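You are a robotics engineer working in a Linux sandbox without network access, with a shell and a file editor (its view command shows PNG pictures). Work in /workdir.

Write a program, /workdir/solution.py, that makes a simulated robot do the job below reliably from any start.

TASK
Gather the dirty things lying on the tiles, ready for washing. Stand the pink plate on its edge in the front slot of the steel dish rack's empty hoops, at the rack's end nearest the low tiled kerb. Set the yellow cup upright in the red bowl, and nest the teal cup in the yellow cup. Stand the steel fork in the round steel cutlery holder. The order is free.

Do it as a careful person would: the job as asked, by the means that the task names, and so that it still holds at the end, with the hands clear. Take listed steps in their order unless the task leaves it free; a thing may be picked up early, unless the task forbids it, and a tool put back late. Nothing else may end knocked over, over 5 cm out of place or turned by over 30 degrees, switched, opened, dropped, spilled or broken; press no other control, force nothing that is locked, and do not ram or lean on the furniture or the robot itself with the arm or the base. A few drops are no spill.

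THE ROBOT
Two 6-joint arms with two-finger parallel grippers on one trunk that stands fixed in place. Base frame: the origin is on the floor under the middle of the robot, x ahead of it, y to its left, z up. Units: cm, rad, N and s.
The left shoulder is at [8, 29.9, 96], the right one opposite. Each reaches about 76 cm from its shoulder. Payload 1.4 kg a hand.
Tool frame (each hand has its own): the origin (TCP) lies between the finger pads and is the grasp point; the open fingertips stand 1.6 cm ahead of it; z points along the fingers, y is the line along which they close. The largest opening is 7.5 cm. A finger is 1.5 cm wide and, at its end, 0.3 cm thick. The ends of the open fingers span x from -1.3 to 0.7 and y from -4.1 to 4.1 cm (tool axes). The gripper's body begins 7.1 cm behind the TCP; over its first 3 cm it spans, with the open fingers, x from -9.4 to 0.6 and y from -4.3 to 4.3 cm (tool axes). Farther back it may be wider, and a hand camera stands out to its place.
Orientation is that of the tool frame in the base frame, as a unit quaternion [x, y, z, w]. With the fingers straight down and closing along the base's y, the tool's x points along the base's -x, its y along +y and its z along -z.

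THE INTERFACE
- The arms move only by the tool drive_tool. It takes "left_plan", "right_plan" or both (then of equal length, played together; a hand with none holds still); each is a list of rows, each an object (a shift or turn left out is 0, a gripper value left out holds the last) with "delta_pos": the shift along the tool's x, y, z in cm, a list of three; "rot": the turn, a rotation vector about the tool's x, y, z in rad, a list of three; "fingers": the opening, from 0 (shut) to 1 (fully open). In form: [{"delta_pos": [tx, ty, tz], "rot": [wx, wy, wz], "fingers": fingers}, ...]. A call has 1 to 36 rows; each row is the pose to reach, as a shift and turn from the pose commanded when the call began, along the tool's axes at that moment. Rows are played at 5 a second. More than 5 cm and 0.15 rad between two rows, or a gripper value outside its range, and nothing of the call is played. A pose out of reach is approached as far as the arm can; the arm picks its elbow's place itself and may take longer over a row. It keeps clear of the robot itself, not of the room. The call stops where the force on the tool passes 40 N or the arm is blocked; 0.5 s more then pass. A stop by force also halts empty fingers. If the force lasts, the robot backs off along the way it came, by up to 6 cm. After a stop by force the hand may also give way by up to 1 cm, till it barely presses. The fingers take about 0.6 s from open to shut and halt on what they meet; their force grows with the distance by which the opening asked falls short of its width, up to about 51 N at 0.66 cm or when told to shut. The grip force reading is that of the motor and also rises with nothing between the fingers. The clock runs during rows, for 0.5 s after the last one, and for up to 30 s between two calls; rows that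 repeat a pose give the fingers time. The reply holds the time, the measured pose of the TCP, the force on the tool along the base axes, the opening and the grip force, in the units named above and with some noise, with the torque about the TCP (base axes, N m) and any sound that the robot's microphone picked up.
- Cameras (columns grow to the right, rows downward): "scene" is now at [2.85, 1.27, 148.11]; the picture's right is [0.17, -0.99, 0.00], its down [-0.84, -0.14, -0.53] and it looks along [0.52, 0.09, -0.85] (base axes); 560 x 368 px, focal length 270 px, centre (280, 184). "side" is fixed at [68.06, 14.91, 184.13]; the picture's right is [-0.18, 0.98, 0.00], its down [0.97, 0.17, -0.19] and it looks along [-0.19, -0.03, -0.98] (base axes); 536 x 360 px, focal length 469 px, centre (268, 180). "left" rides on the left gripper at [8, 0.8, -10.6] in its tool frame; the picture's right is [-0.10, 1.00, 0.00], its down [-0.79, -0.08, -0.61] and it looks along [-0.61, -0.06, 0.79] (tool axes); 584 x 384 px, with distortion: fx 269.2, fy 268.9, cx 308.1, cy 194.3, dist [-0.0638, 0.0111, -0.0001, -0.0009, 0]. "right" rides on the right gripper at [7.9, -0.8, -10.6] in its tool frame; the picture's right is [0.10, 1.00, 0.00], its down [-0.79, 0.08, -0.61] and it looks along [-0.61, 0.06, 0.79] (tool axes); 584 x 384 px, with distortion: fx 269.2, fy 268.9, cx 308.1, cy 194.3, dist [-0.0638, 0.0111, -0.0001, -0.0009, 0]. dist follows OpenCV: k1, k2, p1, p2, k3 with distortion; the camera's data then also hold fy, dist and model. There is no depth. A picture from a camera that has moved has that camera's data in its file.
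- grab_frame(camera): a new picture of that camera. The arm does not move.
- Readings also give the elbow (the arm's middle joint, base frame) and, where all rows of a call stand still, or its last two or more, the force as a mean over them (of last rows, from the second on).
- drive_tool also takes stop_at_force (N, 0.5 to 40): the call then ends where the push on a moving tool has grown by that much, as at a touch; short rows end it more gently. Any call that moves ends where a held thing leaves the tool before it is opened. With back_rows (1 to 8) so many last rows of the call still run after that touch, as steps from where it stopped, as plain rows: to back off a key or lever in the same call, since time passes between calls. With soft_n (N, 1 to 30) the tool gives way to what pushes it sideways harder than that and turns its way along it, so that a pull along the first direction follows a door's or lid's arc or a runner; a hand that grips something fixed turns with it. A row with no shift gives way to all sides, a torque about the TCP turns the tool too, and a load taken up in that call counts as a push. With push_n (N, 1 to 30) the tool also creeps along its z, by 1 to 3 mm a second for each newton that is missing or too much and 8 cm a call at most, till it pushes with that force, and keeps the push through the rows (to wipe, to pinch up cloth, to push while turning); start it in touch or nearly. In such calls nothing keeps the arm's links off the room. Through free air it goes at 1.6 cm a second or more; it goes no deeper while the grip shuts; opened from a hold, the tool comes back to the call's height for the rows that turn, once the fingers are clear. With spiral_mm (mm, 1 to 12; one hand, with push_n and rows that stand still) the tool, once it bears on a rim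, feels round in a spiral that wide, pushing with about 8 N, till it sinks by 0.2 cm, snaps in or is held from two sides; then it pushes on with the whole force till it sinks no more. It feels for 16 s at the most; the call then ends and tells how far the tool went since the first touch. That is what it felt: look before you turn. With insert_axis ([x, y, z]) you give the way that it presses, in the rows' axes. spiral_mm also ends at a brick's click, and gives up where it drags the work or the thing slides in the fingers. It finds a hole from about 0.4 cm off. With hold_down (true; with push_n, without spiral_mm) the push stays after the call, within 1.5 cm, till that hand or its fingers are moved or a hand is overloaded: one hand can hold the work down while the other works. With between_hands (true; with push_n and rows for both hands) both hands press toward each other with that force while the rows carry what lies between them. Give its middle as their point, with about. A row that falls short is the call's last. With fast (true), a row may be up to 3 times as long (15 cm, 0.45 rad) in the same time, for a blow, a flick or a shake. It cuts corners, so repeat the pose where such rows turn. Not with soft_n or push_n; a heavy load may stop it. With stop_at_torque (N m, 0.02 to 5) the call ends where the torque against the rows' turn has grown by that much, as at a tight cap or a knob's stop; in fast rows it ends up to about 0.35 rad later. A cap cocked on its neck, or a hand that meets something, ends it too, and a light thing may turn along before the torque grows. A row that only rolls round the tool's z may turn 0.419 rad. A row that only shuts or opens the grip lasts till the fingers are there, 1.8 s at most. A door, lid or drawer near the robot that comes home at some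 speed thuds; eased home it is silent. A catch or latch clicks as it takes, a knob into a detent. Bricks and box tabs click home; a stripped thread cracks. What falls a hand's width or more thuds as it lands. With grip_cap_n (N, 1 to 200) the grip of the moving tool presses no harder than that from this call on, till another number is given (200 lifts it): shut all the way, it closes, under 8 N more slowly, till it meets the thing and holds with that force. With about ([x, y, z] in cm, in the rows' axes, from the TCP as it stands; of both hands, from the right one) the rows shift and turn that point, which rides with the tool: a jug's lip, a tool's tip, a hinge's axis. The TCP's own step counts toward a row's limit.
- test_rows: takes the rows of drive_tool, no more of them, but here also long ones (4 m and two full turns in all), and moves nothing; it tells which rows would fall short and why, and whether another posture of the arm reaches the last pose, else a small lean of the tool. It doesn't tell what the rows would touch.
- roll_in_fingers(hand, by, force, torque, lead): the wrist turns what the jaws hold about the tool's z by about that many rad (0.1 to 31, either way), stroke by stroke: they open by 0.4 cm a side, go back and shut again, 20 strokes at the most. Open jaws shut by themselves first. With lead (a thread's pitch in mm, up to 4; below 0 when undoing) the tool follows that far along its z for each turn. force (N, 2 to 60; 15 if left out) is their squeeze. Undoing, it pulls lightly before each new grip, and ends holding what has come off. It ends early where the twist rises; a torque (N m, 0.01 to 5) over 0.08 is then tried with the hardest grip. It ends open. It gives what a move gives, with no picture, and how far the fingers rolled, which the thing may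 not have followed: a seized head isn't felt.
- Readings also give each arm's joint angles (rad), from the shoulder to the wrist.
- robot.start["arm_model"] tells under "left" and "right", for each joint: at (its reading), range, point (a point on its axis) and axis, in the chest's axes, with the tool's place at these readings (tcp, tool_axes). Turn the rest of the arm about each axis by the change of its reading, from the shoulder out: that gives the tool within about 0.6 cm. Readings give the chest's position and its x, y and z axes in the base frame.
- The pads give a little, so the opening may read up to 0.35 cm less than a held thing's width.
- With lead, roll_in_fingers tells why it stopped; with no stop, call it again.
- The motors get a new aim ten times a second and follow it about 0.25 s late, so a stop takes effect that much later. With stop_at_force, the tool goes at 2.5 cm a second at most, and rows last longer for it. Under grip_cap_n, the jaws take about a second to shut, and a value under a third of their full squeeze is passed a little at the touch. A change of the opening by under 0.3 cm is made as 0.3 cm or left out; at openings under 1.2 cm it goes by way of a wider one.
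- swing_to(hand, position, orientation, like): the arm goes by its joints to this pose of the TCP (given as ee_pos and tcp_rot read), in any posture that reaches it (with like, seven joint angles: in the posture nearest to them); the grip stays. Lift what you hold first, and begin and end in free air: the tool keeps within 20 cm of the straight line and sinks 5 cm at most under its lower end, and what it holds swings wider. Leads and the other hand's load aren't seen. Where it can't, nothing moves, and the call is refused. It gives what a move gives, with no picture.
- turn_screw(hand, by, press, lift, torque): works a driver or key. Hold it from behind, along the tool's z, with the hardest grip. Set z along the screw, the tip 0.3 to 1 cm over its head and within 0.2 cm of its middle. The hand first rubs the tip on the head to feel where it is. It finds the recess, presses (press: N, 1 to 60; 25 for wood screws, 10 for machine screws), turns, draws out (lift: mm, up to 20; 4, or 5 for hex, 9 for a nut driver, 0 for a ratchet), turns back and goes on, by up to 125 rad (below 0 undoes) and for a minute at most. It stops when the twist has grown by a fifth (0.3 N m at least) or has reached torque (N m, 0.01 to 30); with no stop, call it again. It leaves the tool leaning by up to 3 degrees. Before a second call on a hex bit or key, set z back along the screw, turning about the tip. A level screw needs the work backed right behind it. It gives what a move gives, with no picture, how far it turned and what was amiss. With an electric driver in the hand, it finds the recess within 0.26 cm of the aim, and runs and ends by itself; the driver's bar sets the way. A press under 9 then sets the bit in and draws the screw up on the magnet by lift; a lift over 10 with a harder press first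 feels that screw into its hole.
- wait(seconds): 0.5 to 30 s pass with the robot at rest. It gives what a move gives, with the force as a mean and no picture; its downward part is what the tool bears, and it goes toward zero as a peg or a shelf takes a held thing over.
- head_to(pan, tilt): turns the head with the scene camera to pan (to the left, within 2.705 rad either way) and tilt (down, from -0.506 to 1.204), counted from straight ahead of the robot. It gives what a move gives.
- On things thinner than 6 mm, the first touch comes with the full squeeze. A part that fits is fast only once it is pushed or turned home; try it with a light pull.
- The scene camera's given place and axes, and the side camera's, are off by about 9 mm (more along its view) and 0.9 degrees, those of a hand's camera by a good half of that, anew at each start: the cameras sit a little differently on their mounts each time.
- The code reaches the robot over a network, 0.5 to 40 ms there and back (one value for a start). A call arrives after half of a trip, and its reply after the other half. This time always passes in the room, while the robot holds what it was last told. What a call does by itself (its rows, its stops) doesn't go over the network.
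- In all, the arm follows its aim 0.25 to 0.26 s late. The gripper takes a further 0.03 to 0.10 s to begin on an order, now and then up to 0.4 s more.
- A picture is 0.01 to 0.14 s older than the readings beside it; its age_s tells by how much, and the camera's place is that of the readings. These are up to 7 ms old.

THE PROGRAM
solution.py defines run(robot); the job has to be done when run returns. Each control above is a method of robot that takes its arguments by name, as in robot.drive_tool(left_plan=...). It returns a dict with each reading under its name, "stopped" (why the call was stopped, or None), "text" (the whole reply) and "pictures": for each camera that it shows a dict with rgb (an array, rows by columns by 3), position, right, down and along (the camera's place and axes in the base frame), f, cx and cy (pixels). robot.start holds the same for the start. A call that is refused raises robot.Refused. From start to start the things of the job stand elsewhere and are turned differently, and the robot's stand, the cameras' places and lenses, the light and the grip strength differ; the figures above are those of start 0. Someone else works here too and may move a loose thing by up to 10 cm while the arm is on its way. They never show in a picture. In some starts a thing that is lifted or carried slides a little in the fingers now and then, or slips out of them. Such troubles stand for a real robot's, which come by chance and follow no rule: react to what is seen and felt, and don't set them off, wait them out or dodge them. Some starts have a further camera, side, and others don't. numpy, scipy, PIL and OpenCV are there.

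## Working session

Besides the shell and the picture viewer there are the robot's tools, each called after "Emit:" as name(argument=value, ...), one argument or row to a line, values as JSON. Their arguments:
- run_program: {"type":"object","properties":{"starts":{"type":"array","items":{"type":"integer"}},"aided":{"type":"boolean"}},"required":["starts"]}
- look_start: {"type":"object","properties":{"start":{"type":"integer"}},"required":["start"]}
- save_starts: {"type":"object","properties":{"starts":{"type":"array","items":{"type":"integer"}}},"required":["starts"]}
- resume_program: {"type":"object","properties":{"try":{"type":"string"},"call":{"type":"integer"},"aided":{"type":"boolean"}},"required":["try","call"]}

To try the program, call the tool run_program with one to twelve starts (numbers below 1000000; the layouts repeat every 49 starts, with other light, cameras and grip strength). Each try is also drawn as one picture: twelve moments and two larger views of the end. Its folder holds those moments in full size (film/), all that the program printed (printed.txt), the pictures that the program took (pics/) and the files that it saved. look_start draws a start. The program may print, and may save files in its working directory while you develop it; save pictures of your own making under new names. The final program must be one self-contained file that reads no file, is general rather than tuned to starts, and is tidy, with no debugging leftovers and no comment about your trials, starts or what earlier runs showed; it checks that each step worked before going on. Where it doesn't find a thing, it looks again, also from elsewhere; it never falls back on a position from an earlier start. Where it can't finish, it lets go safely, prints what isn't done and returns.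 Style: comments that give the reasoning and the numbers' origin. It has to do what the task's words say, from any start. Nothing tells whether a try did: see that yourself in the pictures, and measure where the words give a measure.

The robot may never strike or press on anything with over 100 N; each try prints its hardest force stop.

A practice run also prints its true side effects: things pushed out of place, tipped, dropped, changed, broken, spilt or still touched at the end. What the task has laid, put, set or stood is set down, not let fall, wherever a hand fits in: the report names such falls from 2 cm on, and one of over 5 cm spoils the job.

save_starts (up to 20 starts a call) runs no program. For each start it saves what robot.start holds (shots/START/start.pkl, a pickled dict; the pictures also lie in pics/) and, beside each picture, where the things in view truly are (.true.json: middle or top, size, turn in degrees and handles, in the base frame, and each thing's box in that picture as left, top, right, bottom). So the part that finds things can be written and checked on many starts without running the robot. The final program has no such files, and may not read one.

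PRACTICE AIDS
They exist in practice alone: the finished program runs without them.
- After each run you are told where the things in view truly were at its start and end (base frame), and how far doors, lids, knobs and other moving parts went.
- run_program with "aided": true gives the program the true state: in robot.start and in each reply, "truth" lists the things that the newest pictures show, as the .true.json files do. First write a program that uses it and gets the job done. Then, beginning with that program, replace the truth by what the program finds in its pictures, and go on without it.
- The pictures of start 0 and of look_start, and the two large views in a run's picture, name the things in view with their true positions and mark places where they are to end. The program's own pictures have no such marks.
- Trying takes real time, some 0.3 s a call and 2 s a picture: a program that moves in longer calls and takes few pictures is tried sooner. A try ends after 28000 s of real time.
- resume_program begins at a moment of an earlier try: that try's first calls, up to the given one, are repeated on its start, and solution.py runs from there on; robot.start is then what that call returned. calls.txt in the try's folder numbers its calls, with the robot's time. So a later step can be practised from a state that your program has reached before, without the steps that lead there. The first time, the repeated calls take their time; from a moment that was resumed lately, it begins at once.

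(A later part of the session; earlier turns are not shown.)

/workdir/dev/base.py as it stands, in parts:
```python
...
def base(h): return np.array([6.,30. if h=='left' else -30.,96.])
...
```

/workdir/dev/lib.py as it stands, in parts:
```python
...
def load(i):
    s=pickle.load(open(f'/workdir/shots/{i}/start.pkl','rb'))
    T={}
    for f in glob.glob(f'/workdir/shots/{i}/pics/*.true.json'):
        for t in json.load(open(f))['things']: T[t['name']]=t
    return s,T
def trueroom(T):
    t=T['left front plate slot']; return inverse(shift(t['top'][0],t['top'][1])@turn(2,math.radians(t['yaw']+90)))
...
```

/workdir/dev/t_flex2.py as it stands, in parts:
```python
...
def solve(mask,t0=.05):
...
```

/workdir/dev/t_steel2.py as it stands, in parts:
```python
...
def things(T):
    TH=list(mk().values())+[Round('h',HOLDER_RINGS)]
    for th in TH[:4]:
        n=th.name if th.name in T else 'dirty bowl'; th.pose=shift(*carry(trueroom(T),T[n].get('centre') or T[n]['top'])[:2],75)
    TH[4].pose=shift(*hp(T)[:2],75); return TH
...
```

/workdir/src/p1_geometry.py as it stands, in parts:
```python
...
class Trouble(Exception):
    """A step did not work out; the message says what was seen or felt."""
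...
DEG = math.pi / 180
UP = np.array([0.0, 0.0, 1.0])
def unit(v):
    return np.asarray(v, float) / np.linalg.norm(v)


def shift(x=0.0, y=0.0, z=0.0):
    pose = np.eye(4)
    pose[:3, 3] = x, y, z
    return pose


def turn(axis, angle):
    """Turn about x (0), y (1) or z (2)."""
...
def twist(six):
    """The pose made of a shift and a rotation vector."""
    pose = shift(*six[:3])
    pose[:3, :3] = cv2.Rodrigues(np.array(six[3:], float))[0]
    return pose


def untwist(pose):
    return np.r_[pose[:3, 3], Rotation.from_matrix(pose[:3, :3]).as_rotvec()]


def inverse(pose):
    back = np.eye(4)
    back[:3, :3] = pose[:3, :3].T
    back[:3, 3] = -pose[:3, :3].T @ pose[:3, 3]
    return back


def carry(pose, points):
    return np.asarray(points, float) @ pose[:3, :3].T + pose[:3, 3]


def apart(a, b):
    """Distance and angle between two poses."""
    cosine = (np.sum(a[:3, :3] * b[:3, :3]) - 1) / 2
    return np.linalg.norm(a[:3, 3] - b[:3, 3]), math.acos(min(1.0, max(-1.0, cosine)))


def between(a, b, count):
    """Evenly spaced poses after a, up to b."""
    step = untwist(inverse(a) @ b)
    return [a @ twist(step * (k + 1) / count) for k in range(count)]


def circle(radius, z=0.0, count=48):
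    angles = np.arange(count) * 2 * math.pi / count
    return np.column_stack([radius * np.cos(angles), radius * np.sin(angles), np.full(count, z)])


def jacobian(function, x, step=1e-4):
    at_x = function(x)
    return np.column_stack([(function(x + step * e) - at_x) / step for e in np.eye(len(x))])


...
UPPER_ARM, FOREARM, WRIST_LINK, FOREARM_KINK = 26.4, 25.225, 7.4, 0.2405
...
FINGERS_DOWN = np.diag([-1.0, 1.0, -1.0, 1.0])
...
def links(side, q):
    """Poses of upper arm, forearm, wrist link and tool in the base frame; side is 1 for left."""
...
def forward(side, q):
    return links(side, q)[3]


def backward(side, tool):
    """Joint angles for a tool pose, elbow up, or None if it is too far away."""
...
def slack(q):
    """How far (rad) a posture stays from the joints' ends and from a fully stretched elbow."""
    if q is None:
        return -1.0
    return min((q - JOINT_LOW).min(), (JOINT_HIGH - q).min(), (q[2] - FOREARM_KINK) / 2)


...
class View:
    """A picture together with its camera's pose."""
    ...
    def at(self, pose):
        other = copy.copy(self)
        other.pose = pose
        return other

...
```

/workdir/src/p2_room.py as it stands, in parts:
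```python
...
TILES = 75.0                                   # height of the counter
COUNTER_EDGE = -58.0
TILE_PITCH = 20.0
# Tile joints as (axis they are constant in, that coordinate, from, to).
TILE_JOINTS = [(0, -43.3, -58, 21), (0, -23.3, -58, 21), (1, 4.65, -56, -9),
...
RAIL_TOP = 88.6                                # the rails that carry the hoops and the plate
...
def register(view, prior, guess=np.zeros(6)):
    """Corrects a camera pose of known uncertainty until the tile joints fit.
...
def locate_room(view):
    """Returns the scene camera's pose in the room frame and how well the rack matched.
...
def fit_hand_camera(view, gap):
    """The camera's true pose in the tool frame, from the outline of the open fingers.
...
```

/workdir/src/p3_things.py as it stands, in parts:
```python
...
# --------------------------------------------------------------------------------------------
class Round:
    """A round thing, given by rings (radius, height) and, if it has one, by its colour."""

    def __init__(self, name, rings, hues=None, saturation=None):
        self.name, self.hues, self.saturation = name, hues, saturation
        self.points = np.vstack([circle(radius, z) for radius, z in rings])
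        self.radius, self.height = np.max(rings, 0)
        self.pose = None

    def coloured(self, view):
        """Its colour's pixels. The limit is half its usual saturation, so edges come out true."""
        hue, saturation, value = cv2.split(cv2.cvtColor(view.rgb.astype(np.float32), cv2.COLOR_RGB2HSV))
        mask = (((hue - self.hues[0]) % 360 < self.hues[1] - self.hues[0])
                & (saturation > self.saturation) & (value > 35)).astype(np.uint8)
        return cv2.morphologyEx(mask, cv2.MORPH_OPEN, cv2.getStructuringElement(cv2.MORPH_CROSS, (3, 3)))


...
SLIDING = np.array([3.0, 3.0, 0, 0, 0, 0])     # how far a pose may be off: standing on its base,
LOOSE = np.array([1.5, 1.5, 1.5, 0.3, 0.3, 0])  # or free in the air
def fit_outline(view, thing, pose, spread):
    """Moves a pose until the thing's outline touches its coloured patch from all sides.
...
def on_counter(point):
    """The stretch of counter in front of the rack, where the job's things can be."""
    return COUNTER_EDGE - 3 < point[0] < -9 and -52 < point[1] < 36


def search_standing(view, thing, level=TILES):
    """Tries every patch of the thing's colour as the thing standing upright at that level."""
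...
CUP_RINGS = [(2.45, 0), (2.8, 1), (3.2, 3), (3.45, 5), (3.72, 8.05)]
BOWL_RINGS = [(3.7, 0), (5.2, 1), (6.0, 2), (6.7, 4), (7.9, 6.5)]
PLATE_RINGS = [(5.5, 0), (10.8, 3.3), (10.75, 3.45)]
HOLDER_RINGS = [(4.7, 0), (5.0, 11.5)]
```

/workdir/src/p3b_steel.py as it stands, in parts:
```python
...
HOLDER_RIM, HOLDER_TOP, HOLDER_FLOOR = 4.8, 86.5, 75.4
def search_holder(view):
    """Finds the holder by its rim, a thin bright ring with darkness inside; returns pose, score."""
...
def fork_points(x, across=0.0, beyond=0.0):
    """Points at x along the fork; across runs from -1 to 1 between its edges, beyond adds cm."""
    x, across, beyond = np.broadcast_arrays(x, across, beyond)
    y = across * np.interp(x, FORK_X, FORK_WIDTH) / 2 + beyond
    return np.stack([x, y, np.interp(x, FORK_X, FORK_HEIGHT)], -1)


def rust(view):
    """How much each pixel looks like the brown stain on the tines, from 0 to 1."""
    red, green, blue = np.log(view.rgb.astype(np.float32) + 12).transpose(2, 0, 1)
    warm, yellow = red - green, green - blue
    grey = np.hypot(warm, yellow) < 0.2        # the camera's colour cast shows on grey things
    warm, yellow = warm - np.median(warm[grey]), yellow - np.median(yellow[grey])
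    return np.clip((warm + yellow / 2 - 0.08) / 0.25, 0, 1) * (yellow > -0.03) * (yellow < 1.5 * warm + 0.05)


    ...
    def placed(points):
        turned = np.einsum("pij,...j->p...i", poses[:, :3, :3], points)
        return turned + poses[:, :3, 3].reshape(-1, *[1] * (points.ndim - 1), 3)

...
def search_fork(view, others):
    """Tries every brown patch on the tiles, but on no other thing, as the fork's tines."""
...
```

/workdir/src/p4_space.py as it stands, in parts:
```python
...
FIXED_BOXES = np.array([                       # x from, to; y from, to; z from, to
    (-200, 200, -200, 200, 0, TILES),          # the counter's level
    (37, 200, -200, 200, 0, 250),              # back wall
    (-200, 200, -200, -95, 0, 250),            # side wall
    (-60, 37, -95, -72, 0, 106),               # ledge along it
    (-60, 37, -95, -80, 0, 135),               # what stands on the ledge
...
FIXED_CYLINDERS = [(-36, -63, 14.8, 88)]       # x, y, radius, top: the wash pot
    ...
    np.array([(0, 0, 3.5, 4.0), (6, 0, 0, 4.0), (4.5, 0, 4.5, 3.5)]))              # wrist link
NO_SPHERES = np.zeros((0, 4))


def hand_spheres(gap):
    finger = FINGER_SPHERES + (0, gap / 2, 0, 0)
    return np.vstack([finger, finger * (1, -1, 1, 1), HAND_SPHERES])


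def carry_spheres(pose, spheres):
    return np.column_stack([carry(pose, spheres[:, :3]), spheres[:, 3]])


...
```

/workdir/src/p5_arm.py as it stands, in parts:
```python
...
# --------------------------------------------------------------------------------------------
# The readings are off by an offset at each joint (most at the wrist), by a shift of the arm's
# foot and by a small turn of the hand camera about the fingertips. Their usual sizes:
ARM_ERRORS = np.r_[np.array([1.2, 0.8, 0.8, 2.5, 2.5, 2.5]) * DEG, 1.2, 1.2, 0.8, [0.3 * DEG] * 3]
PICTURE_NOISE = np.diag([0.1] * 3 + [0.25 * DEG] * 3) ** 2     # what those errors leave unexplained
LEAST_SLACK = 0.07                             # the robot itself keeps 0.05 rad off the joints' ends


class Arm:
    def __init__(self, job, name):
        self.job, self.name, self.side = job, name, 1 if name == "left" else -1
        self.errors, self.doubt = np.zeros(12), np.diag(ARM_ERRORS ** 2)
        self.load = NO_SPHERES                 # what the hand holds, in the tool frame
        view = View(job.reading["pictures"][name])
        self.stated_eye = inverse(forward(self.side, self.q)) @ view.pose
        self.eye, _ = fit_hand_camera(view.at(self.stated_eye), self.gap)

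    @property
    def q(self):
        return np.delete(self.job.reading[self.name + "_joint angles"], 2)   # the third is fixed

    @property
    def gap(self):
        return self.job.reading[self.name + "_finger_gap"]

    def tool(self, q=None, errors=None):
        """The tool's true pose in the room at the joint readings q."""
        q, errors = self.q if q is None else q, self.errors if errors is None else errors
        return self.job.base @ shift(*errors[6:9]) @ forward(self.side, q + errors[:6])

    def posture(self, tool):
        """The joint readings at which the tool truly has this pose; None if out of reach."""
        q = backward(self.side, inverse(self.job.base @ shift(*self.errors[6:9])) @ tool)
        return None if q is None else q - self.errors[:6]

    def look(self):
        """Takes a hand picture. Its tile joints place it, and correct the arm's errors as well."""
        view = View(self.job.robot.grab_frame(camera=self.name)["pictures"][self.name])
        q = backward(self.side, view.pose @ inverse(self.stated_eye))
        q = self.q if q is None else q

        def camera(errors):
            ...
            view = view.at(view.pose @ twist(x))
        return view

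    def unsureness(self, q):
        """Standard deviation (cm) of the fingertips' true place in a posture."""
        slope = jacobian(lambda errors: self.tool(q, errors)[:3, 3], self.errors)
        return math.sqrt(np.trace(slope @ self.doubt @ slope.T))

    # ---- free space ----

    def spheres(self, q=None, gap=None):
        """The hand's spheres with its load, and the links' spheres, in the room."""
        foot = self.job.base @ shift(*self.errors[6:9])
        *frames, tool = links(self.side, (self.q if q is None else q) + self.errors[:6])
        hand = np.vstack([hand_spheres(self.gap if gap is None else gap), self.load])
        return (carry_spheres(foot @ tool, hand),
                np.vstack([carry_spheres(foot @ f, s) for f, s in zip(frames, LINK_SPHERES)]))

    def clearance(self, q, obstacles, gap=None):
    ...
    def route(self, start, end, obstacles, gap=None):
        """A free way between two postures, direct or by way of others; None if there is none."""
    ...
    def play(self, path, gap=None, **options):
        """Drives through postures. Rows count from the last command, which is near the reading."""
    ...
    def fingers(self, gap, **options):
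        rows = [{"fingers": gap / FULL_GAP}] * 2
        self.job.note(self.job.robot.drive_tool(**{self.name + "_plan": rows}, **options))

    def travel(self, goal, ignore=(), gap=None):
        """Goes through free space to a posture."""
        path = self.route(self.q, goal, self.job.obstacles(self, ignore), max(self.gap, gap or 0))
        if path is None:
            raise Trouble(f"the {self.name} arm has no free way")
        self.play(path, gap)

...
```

```bash
cd /workdir && python3 - <<'E'
import re
p='src/p2_room.py'; s=open(p).read(); s=s.replace("TILE_PITCH = 20.0\n",""); open(p,'w').write(s)

p='src/p3_things.py'; s=open(p).read()
s=s.replace('''class Round:
    """A round thing, given by rings (radius, height) and, if it has one, by its colour."""

    def __init__(self, name, rings, hues=None, saturation=None):
        self.name, self.hues, self.saturation = name, hues, saturation
        self.points = np.vstack([circle(radius, z) for radius, z in rings])
        self.radius, self.height = np.max(rings, 0)
        self.pose = None
''','''class Thing:
    """Points on its outside, spheres that fill it, and its pose in the room if that is known."""

    def __init__(self, name, points, spheres=None):
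        self.name, self.points, self.spheres = name, points, spheres
        self.pose = None


class Round(Thing):
    """A round thing, given by rings (radius, height) and, if it has one, by its colour."""

    def __init__(self, name, rings, hues=None, saturation=None, spheres=None):
        super().__init__(name, np.vstack([circle(radius, z) for radius, z in rings]), spheres)
        self.hues, self.saturation = hues, saturation
        self.radius, self.height = np.max(rings, 0)
''')
s=s.replace('''HOLDER_RINGS = [(4.7, 0), (5.0, 11.5)]
''','''HOLDER_RINGS = [(4.9, 0), (5.0, 11.5)]
CUP_SPHERES = np.array([(0, 0, 2.4, 2.9), (0, 0, 5.3, 3.7)])
PLATE_SPHERES = np.array([(*point, 1.5) for point in circle(9.3, 2.7, 16)]
                         + [(*point, 2.0) for point in circle(5.3, 1.7, 8)])
''')
open(p,'w').write(s)

p='src/p3b_steel.py'; s=open(p).read()
s=s.replace('''def rust(view):''','''FORK_POINTS = fork_points(np.linspace(-9.7, 9.7, 14)[:, None], (-1, 1)).reshape(-1, 3)
FORK_SPHERES = np.array([(*point, 1.2) for point in fork_points(np.linspace(-8.7, 8.7, 9))])


def rust(view):''')
open(p,'w').write(s)

p='src/p5_arm.py'; s=open(p).read()
a=s.index("# The readings are off"); b=s.index("    # ---- free space ----")
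s=s[:a]+'''# The readings are off by an offset at each joint (most at the wrist), by a shift of the arm's
# foot, by a small turn of the hand camera about the fingertips and by the shoulder's sag under
# the outstretched arm. Their usual sizes, from comparing hand pictures with readings:
ARM_ERRORS = np.r_[np.array([0.9, 0.9, 0.9, 2.7, 2.2, 2.7]) * DEG, 1.2, 1.0, 0.6, [0.3 * DEG] * 3, 0.6 * DEG]
USUAL_SAG = 1.4 * DEG
PICTURE_NOISE = np.diag([0.12] * 3 + [0.3 * DEG] * 3) ** 2     # what those errors leave unexplained
LEAST_SLACK = 0.07                             # the robot itself keeps 0.05 rad off the joints' ends


def true_joints(q, errors):
    outreach = math.sin(q[1]) + 0.6 * math.sin(q[1] + q[2] - FOREARM_KINK) - 0.9   # the shoulder's load
    return q + errors[:6] + (0, (USUAL_SAG + errors[12]) * outreach, 0, 0, 0, 0)


class Arm:
    def __init__(self, place, name):
        self.place, self.name, self.side = place, name, 1 if name == "left" else -1
        self.errors, self.doubt = np.zeros(len(ARM_ERRORS)), np.diag(ARM_ERRORS ** 2)
        self.thing, self.held = None, None     # what the hand holds, and its pose in the tool frame
        view = View(place.reading["pictures"][name])
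        self.stated_eye = inverse(forward(self.side, self.q)) @ view.pose
        self.eye, _ = fit_hand_camera(view.at(self.stated_eye), self.gap)

    @property
    def q(self):
        return np.delete(self.place.reading[self.name + "_joint angles"], 2)   # the third is fixed

    @property
    def gap(self):
        return self.place.reading[self.name + "_finger_gap"]

    def tool(self, q=None, errors=None):
        """The tool's true pose in the room at the joint readings q."""
        q, errors = self.q if q is None else q, self.errors if errors is None else errors
        return self.place.base @ shift(*errors[6:9]) @ forward(self.side, true_joints(q, errors))

    def posture(self, tool):
        """The joint readings at which the tool truly has this pose; None if out of reach."""
        q = backward(self.side, inverse(self.place.base @ shift(*self.errors[6:9])) @ tool)
        return None if q is None else 2 * q - true_joints(q, self.errors)

    def camera(self, q):
        """The hand camera's pose, how it changes with the errors, and its covariance."""
        def pose(errors):
            return self.tool(q, errors) @ twist(np.r_[0, 0, 0, errors[9:12]]) @ self.eye

        back = inverse(pose(self.errors))
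        slope = jacobian(lambda errors: untwist(back @ pose(errors)), self.errors)
        return inverse(back), slope, slope @ self.doubt @ slope.T + PICTURE_NOISE

    def look(self):
        """Takes a hand picture. Its tile joints place it, and correct the arm's errors as well."""
        view = View(self.place.robot.grab_frame(camera=self.name)["pictures"][self.name])
        q = backward(self.side, view.pose @ inverse(self.stated_eye))
        pose, slope, prior = self.camera(self.q if q is None else q)
        view = view.at(pose)
        # Joints are only found within 3 cm, so try several starts while the wrist is still unsure.
        variances, ways = np.linalg.eigh(prior[3:, 3:])
        spans = [(0, -1.5, 1.5) if variance > DEG ** 2 else (0,) for variance in variances]
        spread = prior[:, 3:] @ ways / np.sqrt(variances)
        fits = [register(view, prior, spread @ span) for span in itertools.product(*spans)]
        x, posterior, agreeing = max(fits, key=lambda fit: fit[2])
        if agreeing >= 4 and x @ np.linalg.solve(prior, x) < 40:
            gain = self.doubt @ slope.T @ np.linalg.inv(prior)       # a Kalman filter's update
            self.errors = self.errors + gain @ x
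            self.doubt = self.doubt - gain @ (prior - posterior) @ gain.T
            view = view.at(view.pose @ twist(x))
        return view

    def unsureness(self, q, after=None):
        """Standard deviation (cm) of the fingertips' place at q, now or after a look from a posture."""
        doubt = self.doubt
        if after is not None:
            _, slope, prior = self.camera(after)
            doubt = doubt - doubt @ slope.T @ np.linalg.solve(prior + PICTURE_NOISE, slope @ doubt)
        slope = jacobian(lambda errors: self.tool(q, errors)[:3, 3], self.errors)
        return math.sqrt(np.trace(slope @ doubt @ slope.T))

'''+s[b:]
s=s.replace("self.job.","self.place.")
s=s.replace('''        *frames, tool = links(self.side, (self.q if q is None else q) + self.errors[:6])
        hand = np.vstack([hand_spheres(self.gap if gap is None else gap), self.load])
''','''        *frames, tool = links(self.side, true_joints(self.q if q is None else q, self.errors))
        hand = hand_spheres(self.gap if gap is None else gap)
        if self.thing:
            hand = np.vstack([hand, carry_spheres(self.held, self.thing.spheres)])
''')
a=s.index("    def travel(")
s=s[:a]+'''    def travel(self, goal, gap=None):
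        """Goes through free space to a posture."""
        if goal is None:
            raise Trouble(f"the {self.name} arm cannot reach")
        path = self.route(self.q, goal, self.place.obstacles(self), max(self.gap, gap or 0))
        if path is None:
            raise Trouble(f"the {self.name} arm has no free way")
        self.play(path, gap)

    def glide(self, goal, step=1.2, within=None):
        """Moves the tool straight to a pose.

        With within (cm) it goes on till the joints' friction is made up for, which is for free
        air only. Without, it is one move, and a touch presses with just 6 N for each cm too far.
        """
        for _ in range(4):
            distance, angle = apart(self.tool(), goal)
            count = max(1, math.ceil(max(distance / step, angle / (0.04 * step))))
            path = [self.posture(pose) for pose in between(self.tool(), goal, count)]
            if any(q is None for q in path):
                raise Trouble(f"the {self.name} arm cannot reach")
            self.play(path)
            distance, angle = apart(self.tool(), goal)
            if within is None or max(distance, 8 * angle) < within:
                return

    def lower(self, goal, press=0.3):
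        """Comes down to a pose in which something rests; returns how far above it that ended."""
        for _ in range(2):
            self.glide(shift(z=-press) @ goal, step=0.8)
            above = self.tool()[2, 3] - goal[2, 3]
            if above < 0.3:
                break
        return above
'''
open(p,'w').write(s)
p='src/p4_space.py'; s=open(p).read(); s=s.replace("NO_SPHERES = np.zeros((0, 4))\n",""); open(p,'w').write(s)
E
cat > src/p6_job.py <<'E'


# --------------------------------------------------------------------------------------------
# Knowing the place: where the things are, where they belong, and from where to see them
# --------------------------------------------------------------------------------------------
WORK_MIDDLE = np.array([-35.0, -12.0, TILES])
YELLOW_SEAT, TEAL_SEAT = 76.0, 80.5            # the bowl's floor; the taper stops a cup 4.5 cm higher
UNKNOWN_THINGS = (COUNTER_EDGE, -10, -52, 24, 0, HOLDER_TOP + 0.5)   # all of them fit under this box
LOOKOUTS = [(-48, -22), (-48, 8), (-28, 5), (-30, -30), (-48, -40), (-36, -12)]   # cover the tiles


def pointing(heading, pitch, roll=0.0):
    """A tool orientation: fingers down, raised by pitch toward the heading, then rolled."""
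    return turn(2, heading) @ turn(1, -pitch) @ FINGERS_DOWN @ turn(2, roll)


def in_slot(x, lean, up=0.0, spin=0.0):
    """The plate on edge, hollow side to the front and leaning that way; spin turns it in itself.

    Its rim rests at x on the two rails, 7.9 cm to each side and thus 7.2 cm below its middle.
    """
    return (shift(x, -0.3, RAIL_TOP - 0.1 + up) @ turn(1, -lean) @ shift(z=7.2)
            @ turn(1, -math.pi / 2) @ shift(z=-3.3) @ turn(2, spin))


class Workplace:
    def __init__(self, robot):
        self.robot, self.reading = robot, robot.start
        self.base = None                       # the robot's base in the room frame
        self.plate = Round("pink plate", PLATE_RINGS, (-55, -10), 0.24, PLATE_SPHERES)
        self.bowl = Round("red bowl", BOWL_RINGS, (-10, 22), 0.45)
        self.yellow = Round("yellow cup", CUP_RINGS, (26, 65), 0.42, CUP_SPHERES)
        self.teal = Round("teal cup", CUP_RINGS, (160, 205), 0.28, CUP_SPHERES)
        self.holder = Round("cutlery holder", HOLDER_RINGS)
        self.fork = Thing("fork", FORK_POINTS, FORK_SPHERES)
        self.things = [self.bowl, self.teal, self.yellow, self.plate, self.holder, self.fork]
        self.placed = set()                    # the things last seen where they belong
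        self.searching = True                  # while so, something unseen may be anywhere
        self.arms = [Arm(self, "left"), Arm(self, "right")]

    def note(self, reply):
        self.reading = reply

    def obstacles(self, arm, ignore=()):
        boxes = np.vstack([FIXED_BOXES, UNKNOWN_THINGS]) if self.searching else FIXED_BOXES
        cylinders = list(FIXED_CYLINDERS)
        for thing in self.things:
            if thing.pose is not None and thing not in ignore and thing is not arm.thing:
                points = carry(thing.pose, thing.points)
                middle = (points.min(0) + points.max(0))[:2] / 2
                cylinders.append((*middle, np.linalg.norm(points[:, :2] - middle, axis=1).max(),
                                  points[:, 2].max()))
        other = self.arms[arm is self.arms[0]]
        return boxes, np.array(cylinders), np.vstack(other.spheres())

    # ---- the head camera ----

    def set_base(self, view, camera):
        """Takes the stand from a head picture; the counter is level, so only its turn counts."""
        stand = camera @ inverse(view.pose)
        x, y, _ = carry(inverse(stand), WORK_MIDDLE)
        self.base = shift(*WORK_MIDDLE[:2]) @ turn(2, math.atan2(stand[1, 0], stand[0, 0])) @ shift(-x, -y)
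        self.scene_correction = inverse(self.base @ view.pose) @ camera

    def find_room(self):
        view = View(self.reading["pictures"]["scene"])
        pan = self.reading["head pan, tilt"][0]
        for aside in (0, 0.5, -0.5, None):
            camera, match = locate_room(view)
            if match > 0.12:                   # 0.15 with half of the hoops hidden, 0.3 with all
                self.set_base(view, camera)
                x, y, z = carry(inverse(self.base), WORK_MIDDLE + (8, 0, 0)) - (0, 0, 148)
                self.note(self.robot.head_to(pan=math.atan2(y, x), tilt=math.atan2(-z, math.hypot(x, y))))
                return
            if aside is not None:
                self.note(self.robot.head_to(pan=pan + aside, tilt=0.8))
                view = View(self.robot.grab_frame(camera="scene")["pictures"]["scene"])
        raise Trouble("the dish rack is not in sight")

    def overview(self):
        view = View(self.robot.grab_frame(camera="scene")["pictures"]["scene"])
        view = view.at(self.base @ view.pose @ self.scene_correction)
        x, _, agreeing = register(view, np.diag([0.4] * 3 + [0.4 * DEG] * 3) ** 2)
        return view.at(view.pose @ twist(x)) if agreeing >= 8 else view

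    # ---- the hand cameras ----

    def park(self, arm):
        """Folds an arm that is over the tiles out to its own side, as far as the room allows."""
        hand, _ = arm.spheres()
        if hand[:, 1].max() < -44 or hand[:, 1].min() > 40:
            return
        obstacles = self.obstacles(arm)
        postures = [np.array([-yaw * DEG, lean, 1.65 - lean, 1.45, math.pi / 2, 0])
                    for yaw in range(70, -21, -10) for lean in (-0.1, -0.3)]
        goal = max(postures, key=lambda q: min(arm.clearance(q, obstacles), 5))
        if np.abs(arm.q - goal).max() > 0.1:
            arm.travel(goal)

    def viewpoints(self, arm, target):
        """Free postures from which the hand camera sees the target past the fingers, with costs."""
        obstacles, found = self.obstacles(arm), []
        x, y, _ = target - carry(self.base, (6, 30 * arm.side, 0))
        sight = arm.eye[:3, :3] @ unit((0, -0.3, 1))         # the picture's free upper half
        for distance, pitch, swing, roll in itertools.product(
                (28, 34, 42), (-15, 0, 15, 30, 45), (0, -35, 35), (0, -70, 70)):
            pose = (shift(*target) @ pointing(math.atan2(y, x) + swing * DEG, pitch * DEG, roll * DEG)
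                    @ shift(*-(arm.eye[:3, 3] + distance * sight)))
            q = arm.posture(pose)
            if slack(q) > 0.15 and arm.clearance(q, obstacles) > 5:
                steep = math.acos(-(pose[:3, :3] @ sight)[2])
                found.append((distance / 10 + 3 * steep + abs(swing) / 50 + abs(roll) / 80, q))
        return sorted(found, key=lambda f: f[0])

    def calibrate(self, arm, poses):
        """Shows the tile joints to the hand camera until the fingertips' place in these poses is known."""
        postures = [arm.posture(pose) for pose in poses]
        for target in ((-36, -12), (-32, -6), (-40, -22), (-36, -12), (-42, -6)):
            worst = max(postures, key=arm.unsureness)
            if arm.unsureness(worst) < 0.28:
                return
            choices = self.viewpoints(arm, np.array([*target, TILES]))[:40]
            if choices:
                arm.travel(min(choices, key=lambda c: arm.unsureness(worst, after=c[1]) + c[0] / 60)[1])
                arm.look()
        if max(map(arm.unsureness, postures)) > 0.7:
            raise Trouble(f"the {arm.name} hand camera finds no tile joints")

    # ---- finding the things ----

    def see(self, view, thing):
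        """The thing's pose in a view, and whether that is where it belongs; None if it is unseen."""
        if thing is self.holder:
            pose, score = search_holder(view)
            return (pose, False) if score > 0.42 else None           # other rings stay under 0.4
        if thing is self.fork:
            pose, score = search_fork(view, self.things[:-1])
            return (pose, False) if score > 0.17 else None
        if thing is self.plate:
            pose, share = fit_outline(view, thing, in_slot(-0.5, 0), LOOSE)
            if share > 0.4 and abs(carry(pose, (0, 0, 2))[0]) < 4 and abs(pose[2, 2]) < 0.35:
                return pose, True
        elif thing is not self.bowl and self.bowl.pose is not None:
            seat = shift(*self.bowl.pose[:2, 3], YELLOW_SEAT if thing is self.yellow else TEAL_SEAT)
            if thing is self.yellow and self.teal in self.placed:
                return seat, True              # hidden, but nothing else holds the teal cup there
            pose, share = fit_outline(view, thing, seat, SLIDING / 3)
            if share > 0.3 and apart(pose, seat)[0] < 2:
                return pose, True
        pose, share = search_standing(view, thing)
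        return (pose, False) if share > 0.2 else None

    def survey(self):
        """Finds all things anew: with the head, and what is hidden from it with a hand."""
        self.searching = True
        for arm in self.arms:
            self.park(arm)
        missing = [thing for thing in self.things if not (thing is self.fork and thing in self.placed)]
        spots = [thing.pose[:2, 3] for thing in missing if thing.pose is not None]

        def take_in(view):
            for thing in list(missing):
                seen = self.see(view, thing)
                if seen:
                    thing.pose = seen[0]
                    (self.placed.add if seen[1] else self.placed.discard)(thing)
                    missing.remove(thing)

        take_in(self.overview())
        spots = [thing.pose[:2, 3] for thing in missing if thing.pose is not None] + LOOKOUTS
        while missing and spots:
            target = np.array([*spots.pop(0), TILES + 3])
            choices = [(cost, arm, q) for arm in self.arms for cost, q in self.viewpoints(arm, target)[:1]]
            if choices:
                _, arm, q = min(choices, key=lambda choice: choice[0])
                self.calibrate(arm, [arm.tool(q)])
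                arm.travel(q)
                take_in(arm.look())
                self.park(arm)
        for thing in missing:
            thing.pose = None
            self.placed.discard(thing)
        self.searching = False
E
cat > src/p7_steps.py <<'E'


# --------------------------------------------------------------------------------------------
# The job
# --------------------------------------------------------------------------------------------
class Grip:
    """Tool poses in a thing's frame: to look at it from, to start the last bit from, to hold it."""

    def __init__(self, hover, near, hold, opening, force, widths):
        self.hover, self.near, self.hold = hover, near, hold
        self.opening, self.force, self.widths = opening, force, widths


def cup_grip(azimuth, sense, pitch):
    """A pinch of the wall, 2.4 cm below the rim; the cup is too wide to be taken from outside."""
    hold = turn(2, azimuth) @ shift(3.5, 0, 7.2) @ pointing(sense * math.pi / 2, pitch)
    return Grip(shift(z=5.5) @ hold, shift(z=3.2) @ hold, hold, 4.0, 25, (0.2, 1.1))


def plate_grip(azimuth, roll, depth=4.0):
    """A bite along the sloping wall. Only one that spans both flange and wall keeps its angle."""
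    rim = (turn(2, azimuth) @ shift(10.7, 0, 3.2) @ pointing(math.pi, math.pi / 2 - PLATE_BITE)
           @ shift(x=-0.3) @ turn(2, roll) @ shift(z=-1.6))
    return Grip(shift(z=2.5) @ rim @ shift(z=-3), rim @ shift(z=-1.2), rim @ shift(z=depth), 3.0, 200, (0.5, 1.5))


def fork_grip(sense, tilt):
    """A pinch of the handle, tilted like a pen so that the hand stays high when the fork is upright."""
    hold = shift(-5.3, 0, 1.7) @ pointing(0, tilt, math.pi if sense > 0 else 0)
    return Grip(shift(3 * sense, 0, 9) @ hold, shift(z=1.6) @ hold, hold, 3.2, 200, (0.3, 1.5))


PLATE_BITE = 27 * DEG                          # the fingers' slope; the plate's wall has about 30
FORK_LEAN = 18 * DEG                           # steep enough for friction to hold the tines


def slot_way(lean, spin):
    """The plate's poses from above the hoops down to the rails, a good cm clear of both hoops."""
    x = 0.5 + 0.06 * (lean / DEG - 35)
    return [in_slot(x - 0.26 * up, lean, up, spin) for up in (11.5, 7, 2.5, 0)]


def in_holder(holder, azimuth):
    """The fork with its tines on the holder's floor and its handle just short of the rim."""
    return (shift(*holder.pose[:2, 3], HOLDER_FLOOR) @ turn(2, azimuth) @ shift(1.0)
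            @ turn(1, math.pi / 2 + FORK_LEAN) @ shift(*-fork_points(9.7)))


class Job(Workplace):
    def __init__(self, robot):
        super().__init__(robot)
        self.tried = []                        # (arm, tool pose) of each grip that was begun
        self.origin = None                     # the tool's pose where the thing in hand was taken

    # ---- choosing ----

    def effort(self, arm, poses, obstacles, gap):
        """Grows as poses come close to the arm's limits or to obstacles; infinite beyond them."""
        postures = [arm.posture(pose) for pose in poses]
        reach = min(map(slack, postures)) - LEAST_SLACK
        if reach <= 0:
            return math.inf
        room = min(arm.clearance(q, obstacles, gap) for q in postures)
        return 0.1 / min(reach, 0.5) + 1.5 / min(room, 4) if room > 0 else math.inf

    def taking(self, arm, thing, grip, obstacles):
        """The effort of taking a thing; a grip like one that has gone wrong counts for more."""
        hold = thing.pose @ grip.hold
        poses = [thing.pose @ grip.hover, shift(z=2) @ hold, shift(z=5) @ hold]
        if slack(arm.posture(hold)) <= LEAST_SLACK:
            return math.inf
        again = sum(other is arm and np.all(np.less(apart(pose, hold), (4, 0.6))) for other, pose in self.tried)
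        return self.effort(arm, poses, obstacles, grip.opening) + 0.5 * again

    def easiest(self, options, thing):
        effort, *best = min(options, key=lambda option: option[0], default=(math.inf,))
        if effort == math.inf:
            raise Trouble(f"no arm can take the {thing.name} and bring it to its place")
        return best

    # ---- taking and letting go ----

    def refit(self, view, thing):
        """Places a thing as the hand camera sees it, so that what is left of the arm's error cancels."""
        if thing is self.fork:
            pose, score = search_fork(view, self.things[:-1])
            seen = score > 0.22
        elif thing is self.holder:
            pose, score = search_holder(view)
            seen = score > 0.35
        else:
            pose, share = fit_outline(view, thing, thing.pose, np.array([1.5, 1.5, 0.4, 0, 0, 0]))
            seen = share > 0.25
        if not seen or np.any(np.greater(apart(pose, thing.pose), (2.5, 0.3))):
            raise Trouble(f"the {thing.name} is not where it was")
        thing.pose = pose

    def reach_for(self, arm, thing, grip):
        self.tried.append((arm, thing.pose @ grip.hold))
        arm.travel(arm.posture(thing.pose @ grip.hover), gap=grip.opening)
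        self.refit(arm.look(), thing)
        arm.glide(thing.pose @ grip.near, within=0.25)

    def close(self, arm, grip):
        arm.fingers(0, grip_cap_n=grip.force)
        return grip.widths[0] < arm.gap < grip.widths[1]

    def lift(self, arm, thing, held):
        self.origin = arm.tool()
        arm.thing, arm.held = thing, held
        arm.glide(shift(z=5) @ self.origin)
        self.check_hand(arm)

    def check_hand(self, arm):
        if arm.gap < 0.15:
            raise Trouble(f"the {arm.thing.name} has slipped from the fingers")

    def look_in_hand(self, arm):
        """Measures how the round thing in hand sits now; it may have slid."""
        view = arm.look()
        pose, share = fit_outline(view, arm.thing, arm.tool() @ arm.held, LOOSE / 2)
        if share < 0.3:
            raise Trouble(f"the {arm.thing.name} does not sit in the fingers as it should")
        arm.held = inverse(arm.tool()) @ pose
        return view

    def let_go(self, arm, opening):
        arm.thing.pose = arm.tool() @ arm.held
        arm.fingers(opening)
        arm.thing = None

    def back_out(self, arm):
        """Draws the open fingers straight back, clear of what they were around."""
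        for length in (6, 4):
            goal = arm.tool() @ shift(z=-length)
            if slack(arm.posture(goal)) > 0.05:
                return arm.glide(goal, within=0.8)
        arm.glide(shift(z=5) @ arm.tool(), within=0.8)

    def recover(self):
        """After trouble: puts back what is still in hand and gets the fingers clear."""
        for arm in self.arms:
            if arm.thing and arm.gap > 0.15:
                lowest = carry(self.origin @ arm.held, arm.thing.points)[:, 2].min()
                rest = shift(z=TILES - lowest) @ self.origin
                arm.travel(arm.posture(shift(z=4) @ rest))
                arm.lower(rest)
            arm.thing = None
            if arm.gap < 2.5:
                arm.fingers(3)
            if arm.tool()[2, 3] < HOLDER_TOP + 3 and on_counter(arm.tool()[:2, 3]):
                self.back_out(arm)

    # ---- the steps ----

    def set_cup(self, cup, container, level):
        seat = shift(*container.pose[:2, 3], level)
        above = 87.0 - level                   # 3 cm over the yellow cup's rim
        options = []
        for arm, sense, pitch in itertools.product(self.arms, (1, -1), (20, 10, 30)):
            there, here = self.obstacles(arm, (cup, self.yellow, self.bowl)), self.obstacles(arm, (cup,))
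            grips = [cup_grip(a * DEG, sense, pitch * DEG) for a in range(0, 360, 15)]
            takes = [self.taking(arm, cup, grip, here) for grip in grips]
            puts = [self.effort(arm, [seat @ grip.hold, shift(z=above) @ seat @ grip.hold,
                                      seat @ grip.hold @ shift(z=-6)], there, 3) for grip in grips]
            options.append((min(takes) + min(puts) + abs(pitch - 20) / 50,
                            arm, grips[np.argmin(takes)], grips[np.argmin(puts)]))
        arm, grip, put = self.easiest(options, cup)
        spin = put.hold @ inverse(grip.hold)

        self.calibrate(arm, [cup.pose @ grip.hold, seat @ put.hold])
        self.reach_for(arm, cup, grip)
        arm.glide(cup.pose @ grip.hold)
        if not self.close(arm, grip):
            raise Trouble(f"the fingers missed the {cup.name}'s wall")
        self.lift(arm, cup, inverse(grip.hold))

        arm.travel(arm.posture(shift(z=above) @ seat @ put.hold))
        self.check_hand(arm)
        self.refit(self.look_in_hand(arm), container)
        seat = container.pose @ shift(z=level - (TILES if container is self.bowl else YELLOW_SEAT))
        goal = seat @ spin @ inverse(arm.held)
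        arm.glide(shift(z=1.5 if container is self.bowl else 4.3) @ goal, within=0.2)
        if arm.lower(goal) > 1.5:
            raise Trouble(f"the {cup.name} does not go down into the {container.name}")
        self.let_go(arm, 2.5)
        self.back_out(arm)

    def set_yellow(self):
        self.set_cup(self.yellow, self.bowl, YELLOW_SEAT)

    def nest_teal(self):
        if self.yellow not in self.placed:
            raise Trouble("the yellow cup is not in the bowl yet")
        self.set_cup(self.teal, self.yellow, TEAL_SEAT)

    def push_poses(self, arm, tool, spin):
        """Tool poses in which the lower fingertip tips the released plate upright; None if too far."""
        tip = np.array([0, -math.copysign(2.25, tool[2, 1]), 1.6])
        start, end = carry(tool, tip), carry(in_slot(-0.5, 3 * DEG, 0, spin), (8.3, 0, 2.7))
        for pitch in range(0, 41, 5):          # a flatter hand reaches farther
            poses = [shift(*start + (end - start) * k + UP * math.sin(k * math.pi))
                     @ turn(1, -pitch * DEG * k) @ shift(*-start) @ tool for k in (0.25, 0.5, 0.75, 1)]
            if min(slack(arm.posture(pose)) for pose in poses) > LEAST_SLACK + 0.02:
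                return poses
        return None

    def slot_options(self, arm, held):
        """Efforts of standing the plate in the slot with each lean and spin."""
        obstacles = self.obstacles(arm, (self.plate,))
        for lean, spin in itertools.product((35, 40, 45), range(-40, 41, 10)):
            poses = [pose @ inverse(held) for pose in slot_way(lean * DEG, spin * DEG)]
            effort = self.effort(arm, poses, obstacles, 4.5)
            if effort < math.inf and self.push_poses(arm, poses[-1], spin * DEG):
                yield effort + (lean - 35) / 10 + abs(spin) / 60, lean * DEG, spin * DEG

    def rack_plate(self):
        """The rack is too far for a hand from above, so the plate goes in leaning and is then tipped up."""
        plate, options = self.plate, []
        for arm, roll in itertools.product(self.arms, (math.pi / 2, -math.pi / 2)):
            held = inverse(plate_grip(0, roll).hold)
            effort, lean, spin = min(self.slot_options(arm, held), default=(math.inf, 0, 0))
            obstacles = self.obstacles(arm, (plate,))
            for azimuth in range(0, 360, 10) if effort < math.inf else ():
                grip = plate_grip(azimuth * DEG, roll)
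                options.append((effort + self.taking(arm, plate, grip, obstacles), arm, grip, held, lean, spin))
        arm, grip, held, lean, spin = self.easiest(options, plate)

        self.calibrate(arm, [plate.pose @ grip.hold, slot_way(lean, spin)[-1] @ inverse(held)])
        self.reach_for(arm, plate, grip)
        for deeper in (0, 0.5, 1.0):
            arm.glide(plate.pose @ grip.hold @ shift(z=deeper), step=0.8)
            if self.close(arm, grip):
                break
            arm.fingers(grip.opening)
        else:
            raise Trouble("the fingers get no firm bite on the plate")
        self.lift(arm, plate, held)

        self.look_in_hand(arm)
        lean, spin = self.easiest(self.slot_options(arm, arm.held), plate)
        arm.travel(arm.posture(slot_way(lean, spin)[0] @ inverse(arm.held)))
        self.check_hand(arm)
        self.look_in_hand(arm)
        lean, spin = self.easiest(self.slot_options(arm, arm.held), plate)
        *way, rest = [pose @ inverse(arm.held) for pose in slot_way(lean, spin)]
        for pose in way:
            arm.glide(pose, step=0.8, within=0.35)
        if arm.lower(rest) > 1.5:
            raise Trouble("the plate does not go down between the hoops")
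        arm.fingers(2.0)
        self.let_go(arm, 4.5)
        poses = self.push_poses(arm, arm.tool(), spin) or self.push_poses(arm, rest, spin)
        for pose in poses:
            arm.glide(pose, step=0.6)
        arm.glide(poses[-1])
        plate.pose = in_slot(-0.5, 0)
        self.back_out(arm)

    def stand_fork(self):
        fork, options = self.fork, []
        for arm, sense, tilt in itertools.product(self.arms, (1, -1), (30, 20, 10, 0)):
            grip, obstacles = fork_grip(sense, tilt * DEG), self.obstacles(arm, (fork,))
            effort = self.taking(arm, fork, grip, obstacles) + (30 - tilt) / 60 + 0.2 * (sense < 0)
            for azimuth in np.arange(0, 360, 15) * DEG if effort < math.inf else ():
                rest = in_holder(self.holder, azimuth) @ grip.hold
                poses = [rest, shift(z=14) @ rest, rest @ shift(z=-4)]
                options.append((effort + self.effort(arm, poses, obstacles, 3), arm, grip, azimuth))
        arm, grip, azimuth = self.easiest(options, fork)

        self.calibrate(arm, [fork.pose @ grip.hold, in_holder(self.holder, azimuth) @ grip.hold])
        self.reach_for(arm, fork, grip)
        arm.lower(fork.pose @ grip.hold, press=0.6)          # the tips must touch the tiles
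        if not self.close(arm, grip):
            raise Trouble("the fingers missed the fork")
        self.lift(arm, fork, inverse(grip.hold))

        arm.travel(arm.posture(shift(z=14) @ in_holder(self.holder, azimuth) @ grip.hold))
        self.check_hand(arm)
        self.overview()
        self.refit(arm.look(), self.holder)
        rest = in_holder(self.holder, azimuth) @ inverse(arm.held)
        arm.glide(shift(z=12.5) @ rest, within=0.5)
        arm.glide(shift(z=2.5) @ rest)
        if arm.lower(rest) > 3:
            raise Trouble("the fork does not go down into the holder")
        self.let_go(arm, 3.0)
        self.back_out(arm)
        arm.look()
        self.placed.add(fork)

    def work(self):
        """Returns what is left undone."""
        steps = {self.yellow: (self.set_yellow, self.bowl), self.teal: (self.nest_teal, self.yellow),
                 self.plate: (self.rack_plate, self.plate), self.fork: (self.stand_fork, self.holder)}
        attempts = dict.fromkeys(steps, 0)
        self.find_room()
        while True:
            self.survey()
            ready = [thing for thing, (_, needed) in steps.items() if thing not in self.placed
                     and thing.pose is not None and needed.pose is not None and attempts[thing] < 5]
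            if not ready:
                return [thing.name for thing in steps if thing not in self.placed]
            thing = min(ready, key=lambda thing: attempts[thing] // 3)
            attempts[thing] += 1
            try:
                steps[thing][0]()
            except Trouble as trouble:
                print(f"{thing.name}: {trouble}")
                self.recover()


def run(robot):
    undone = Job(robot).work()
    print("Not done: " + ", ".join(undone) if undone else "All four things are in their places.")
E
cat > dev/fake.py <<'E'
from lib import *
import lib
class FakeRobot:
    """ideal kinematic robot"""
    class Refused(Exception): pass
    def __init__(s,st): s.start=st; s.r=dict(st); s.rows=0; s.calls=0
    def drive_tool(s,left_plan=None,right_plan=None,**k):
        h,sd,rows=('left',1,left_plan) if left_plan else ('right',-1,right_plan)
        T=forward(sd,np.delete(s.r[h+'_joint angles'],2)); prev=T; s.r=dict(s.r); s.calls+=1
        for r in rows:
            P=T@twist(np.r_[r.get('delta_pos',[0]*3),r.get('rot',[0]*3)]); d=apart(P,prev); assert d[0]<5 and d[1]<.15,d; prev=P; s.rows+=1
            if 'fingers' in r: s.r[h+'_finger_gap']=max(.7,7.5*r['fingers'])
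        s.r[h+'_joint angles']=np.insert(backward(sd,P),2,0); s.r['stopped']=None
        return s.r
    def head_to(s,**k): return s.r
def fakejob(i,cls=None):
    s,T=load(i); lib.fit_hand_camera=lambda v,g:(v.pose,1)
    j=(cls or Job)(FakeRobot(s)); j.base=trueroom(T); j.T=T
    for th,ns in ((j.plate,['pink plate']),(j.bowl,['red bowl','dirty bowl']),(j.yellow,['yellow cup']),(j.teal,['teal cup']),(j.holder,['steel spoon holder','spoon holder'])):
        t=T[[n for n in ns if n in T][0]]; c=carry(j.base,t.get('centre') or t['top']); th.pose=shift(c[0],c[1],75)
    t=T['fork']; j.fork.pose=j.base@shift(t['centre'][0],t['centre'][1],75)@turn(2,t['yaw']*DEG)
    return j
E
cat > dev/t_plan.py <<'E'
from fake import *
def look(self):
    _,slope,prior=self.camera(self.q); self.doubt=self.doubt-self.doubt@slope.T@np.linalg.solve(prior+PICTURE_NOISE,slope@self.doubt); self.place.looks+=1
Arm.look=look; Job.refit=lambda s,v,t:None; Job.look_in_hand=lambda s,a:None; Job.overview=lambda s:None
_e=Job.easiest
def e(s,o,t):
    o=list(o); r=_e(s,o,t); 
    if isinstance(r[0],Arm): s.out.append(f'{t.name[:4]} {r[0].name[0]} {min(x[0] for x in o):.1f}'+(f' l{r[3]/DEG:.0f} s{r[4]/DEG:.0f}' if t is s.plate else '')+(f' x{r[1].hold[0,0]:+.2f}' if t is s.fork else ''))
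    return r
Job.easiest=e
def go(i,seed=0):
    j=fakejob(i); j.out=[]; j.looks=0; t0=time.time()
    if seed:
        rng=np.random.default_rng(seed*100+i); th=j.things[rng.integers(6)]
        for _ in range(200):
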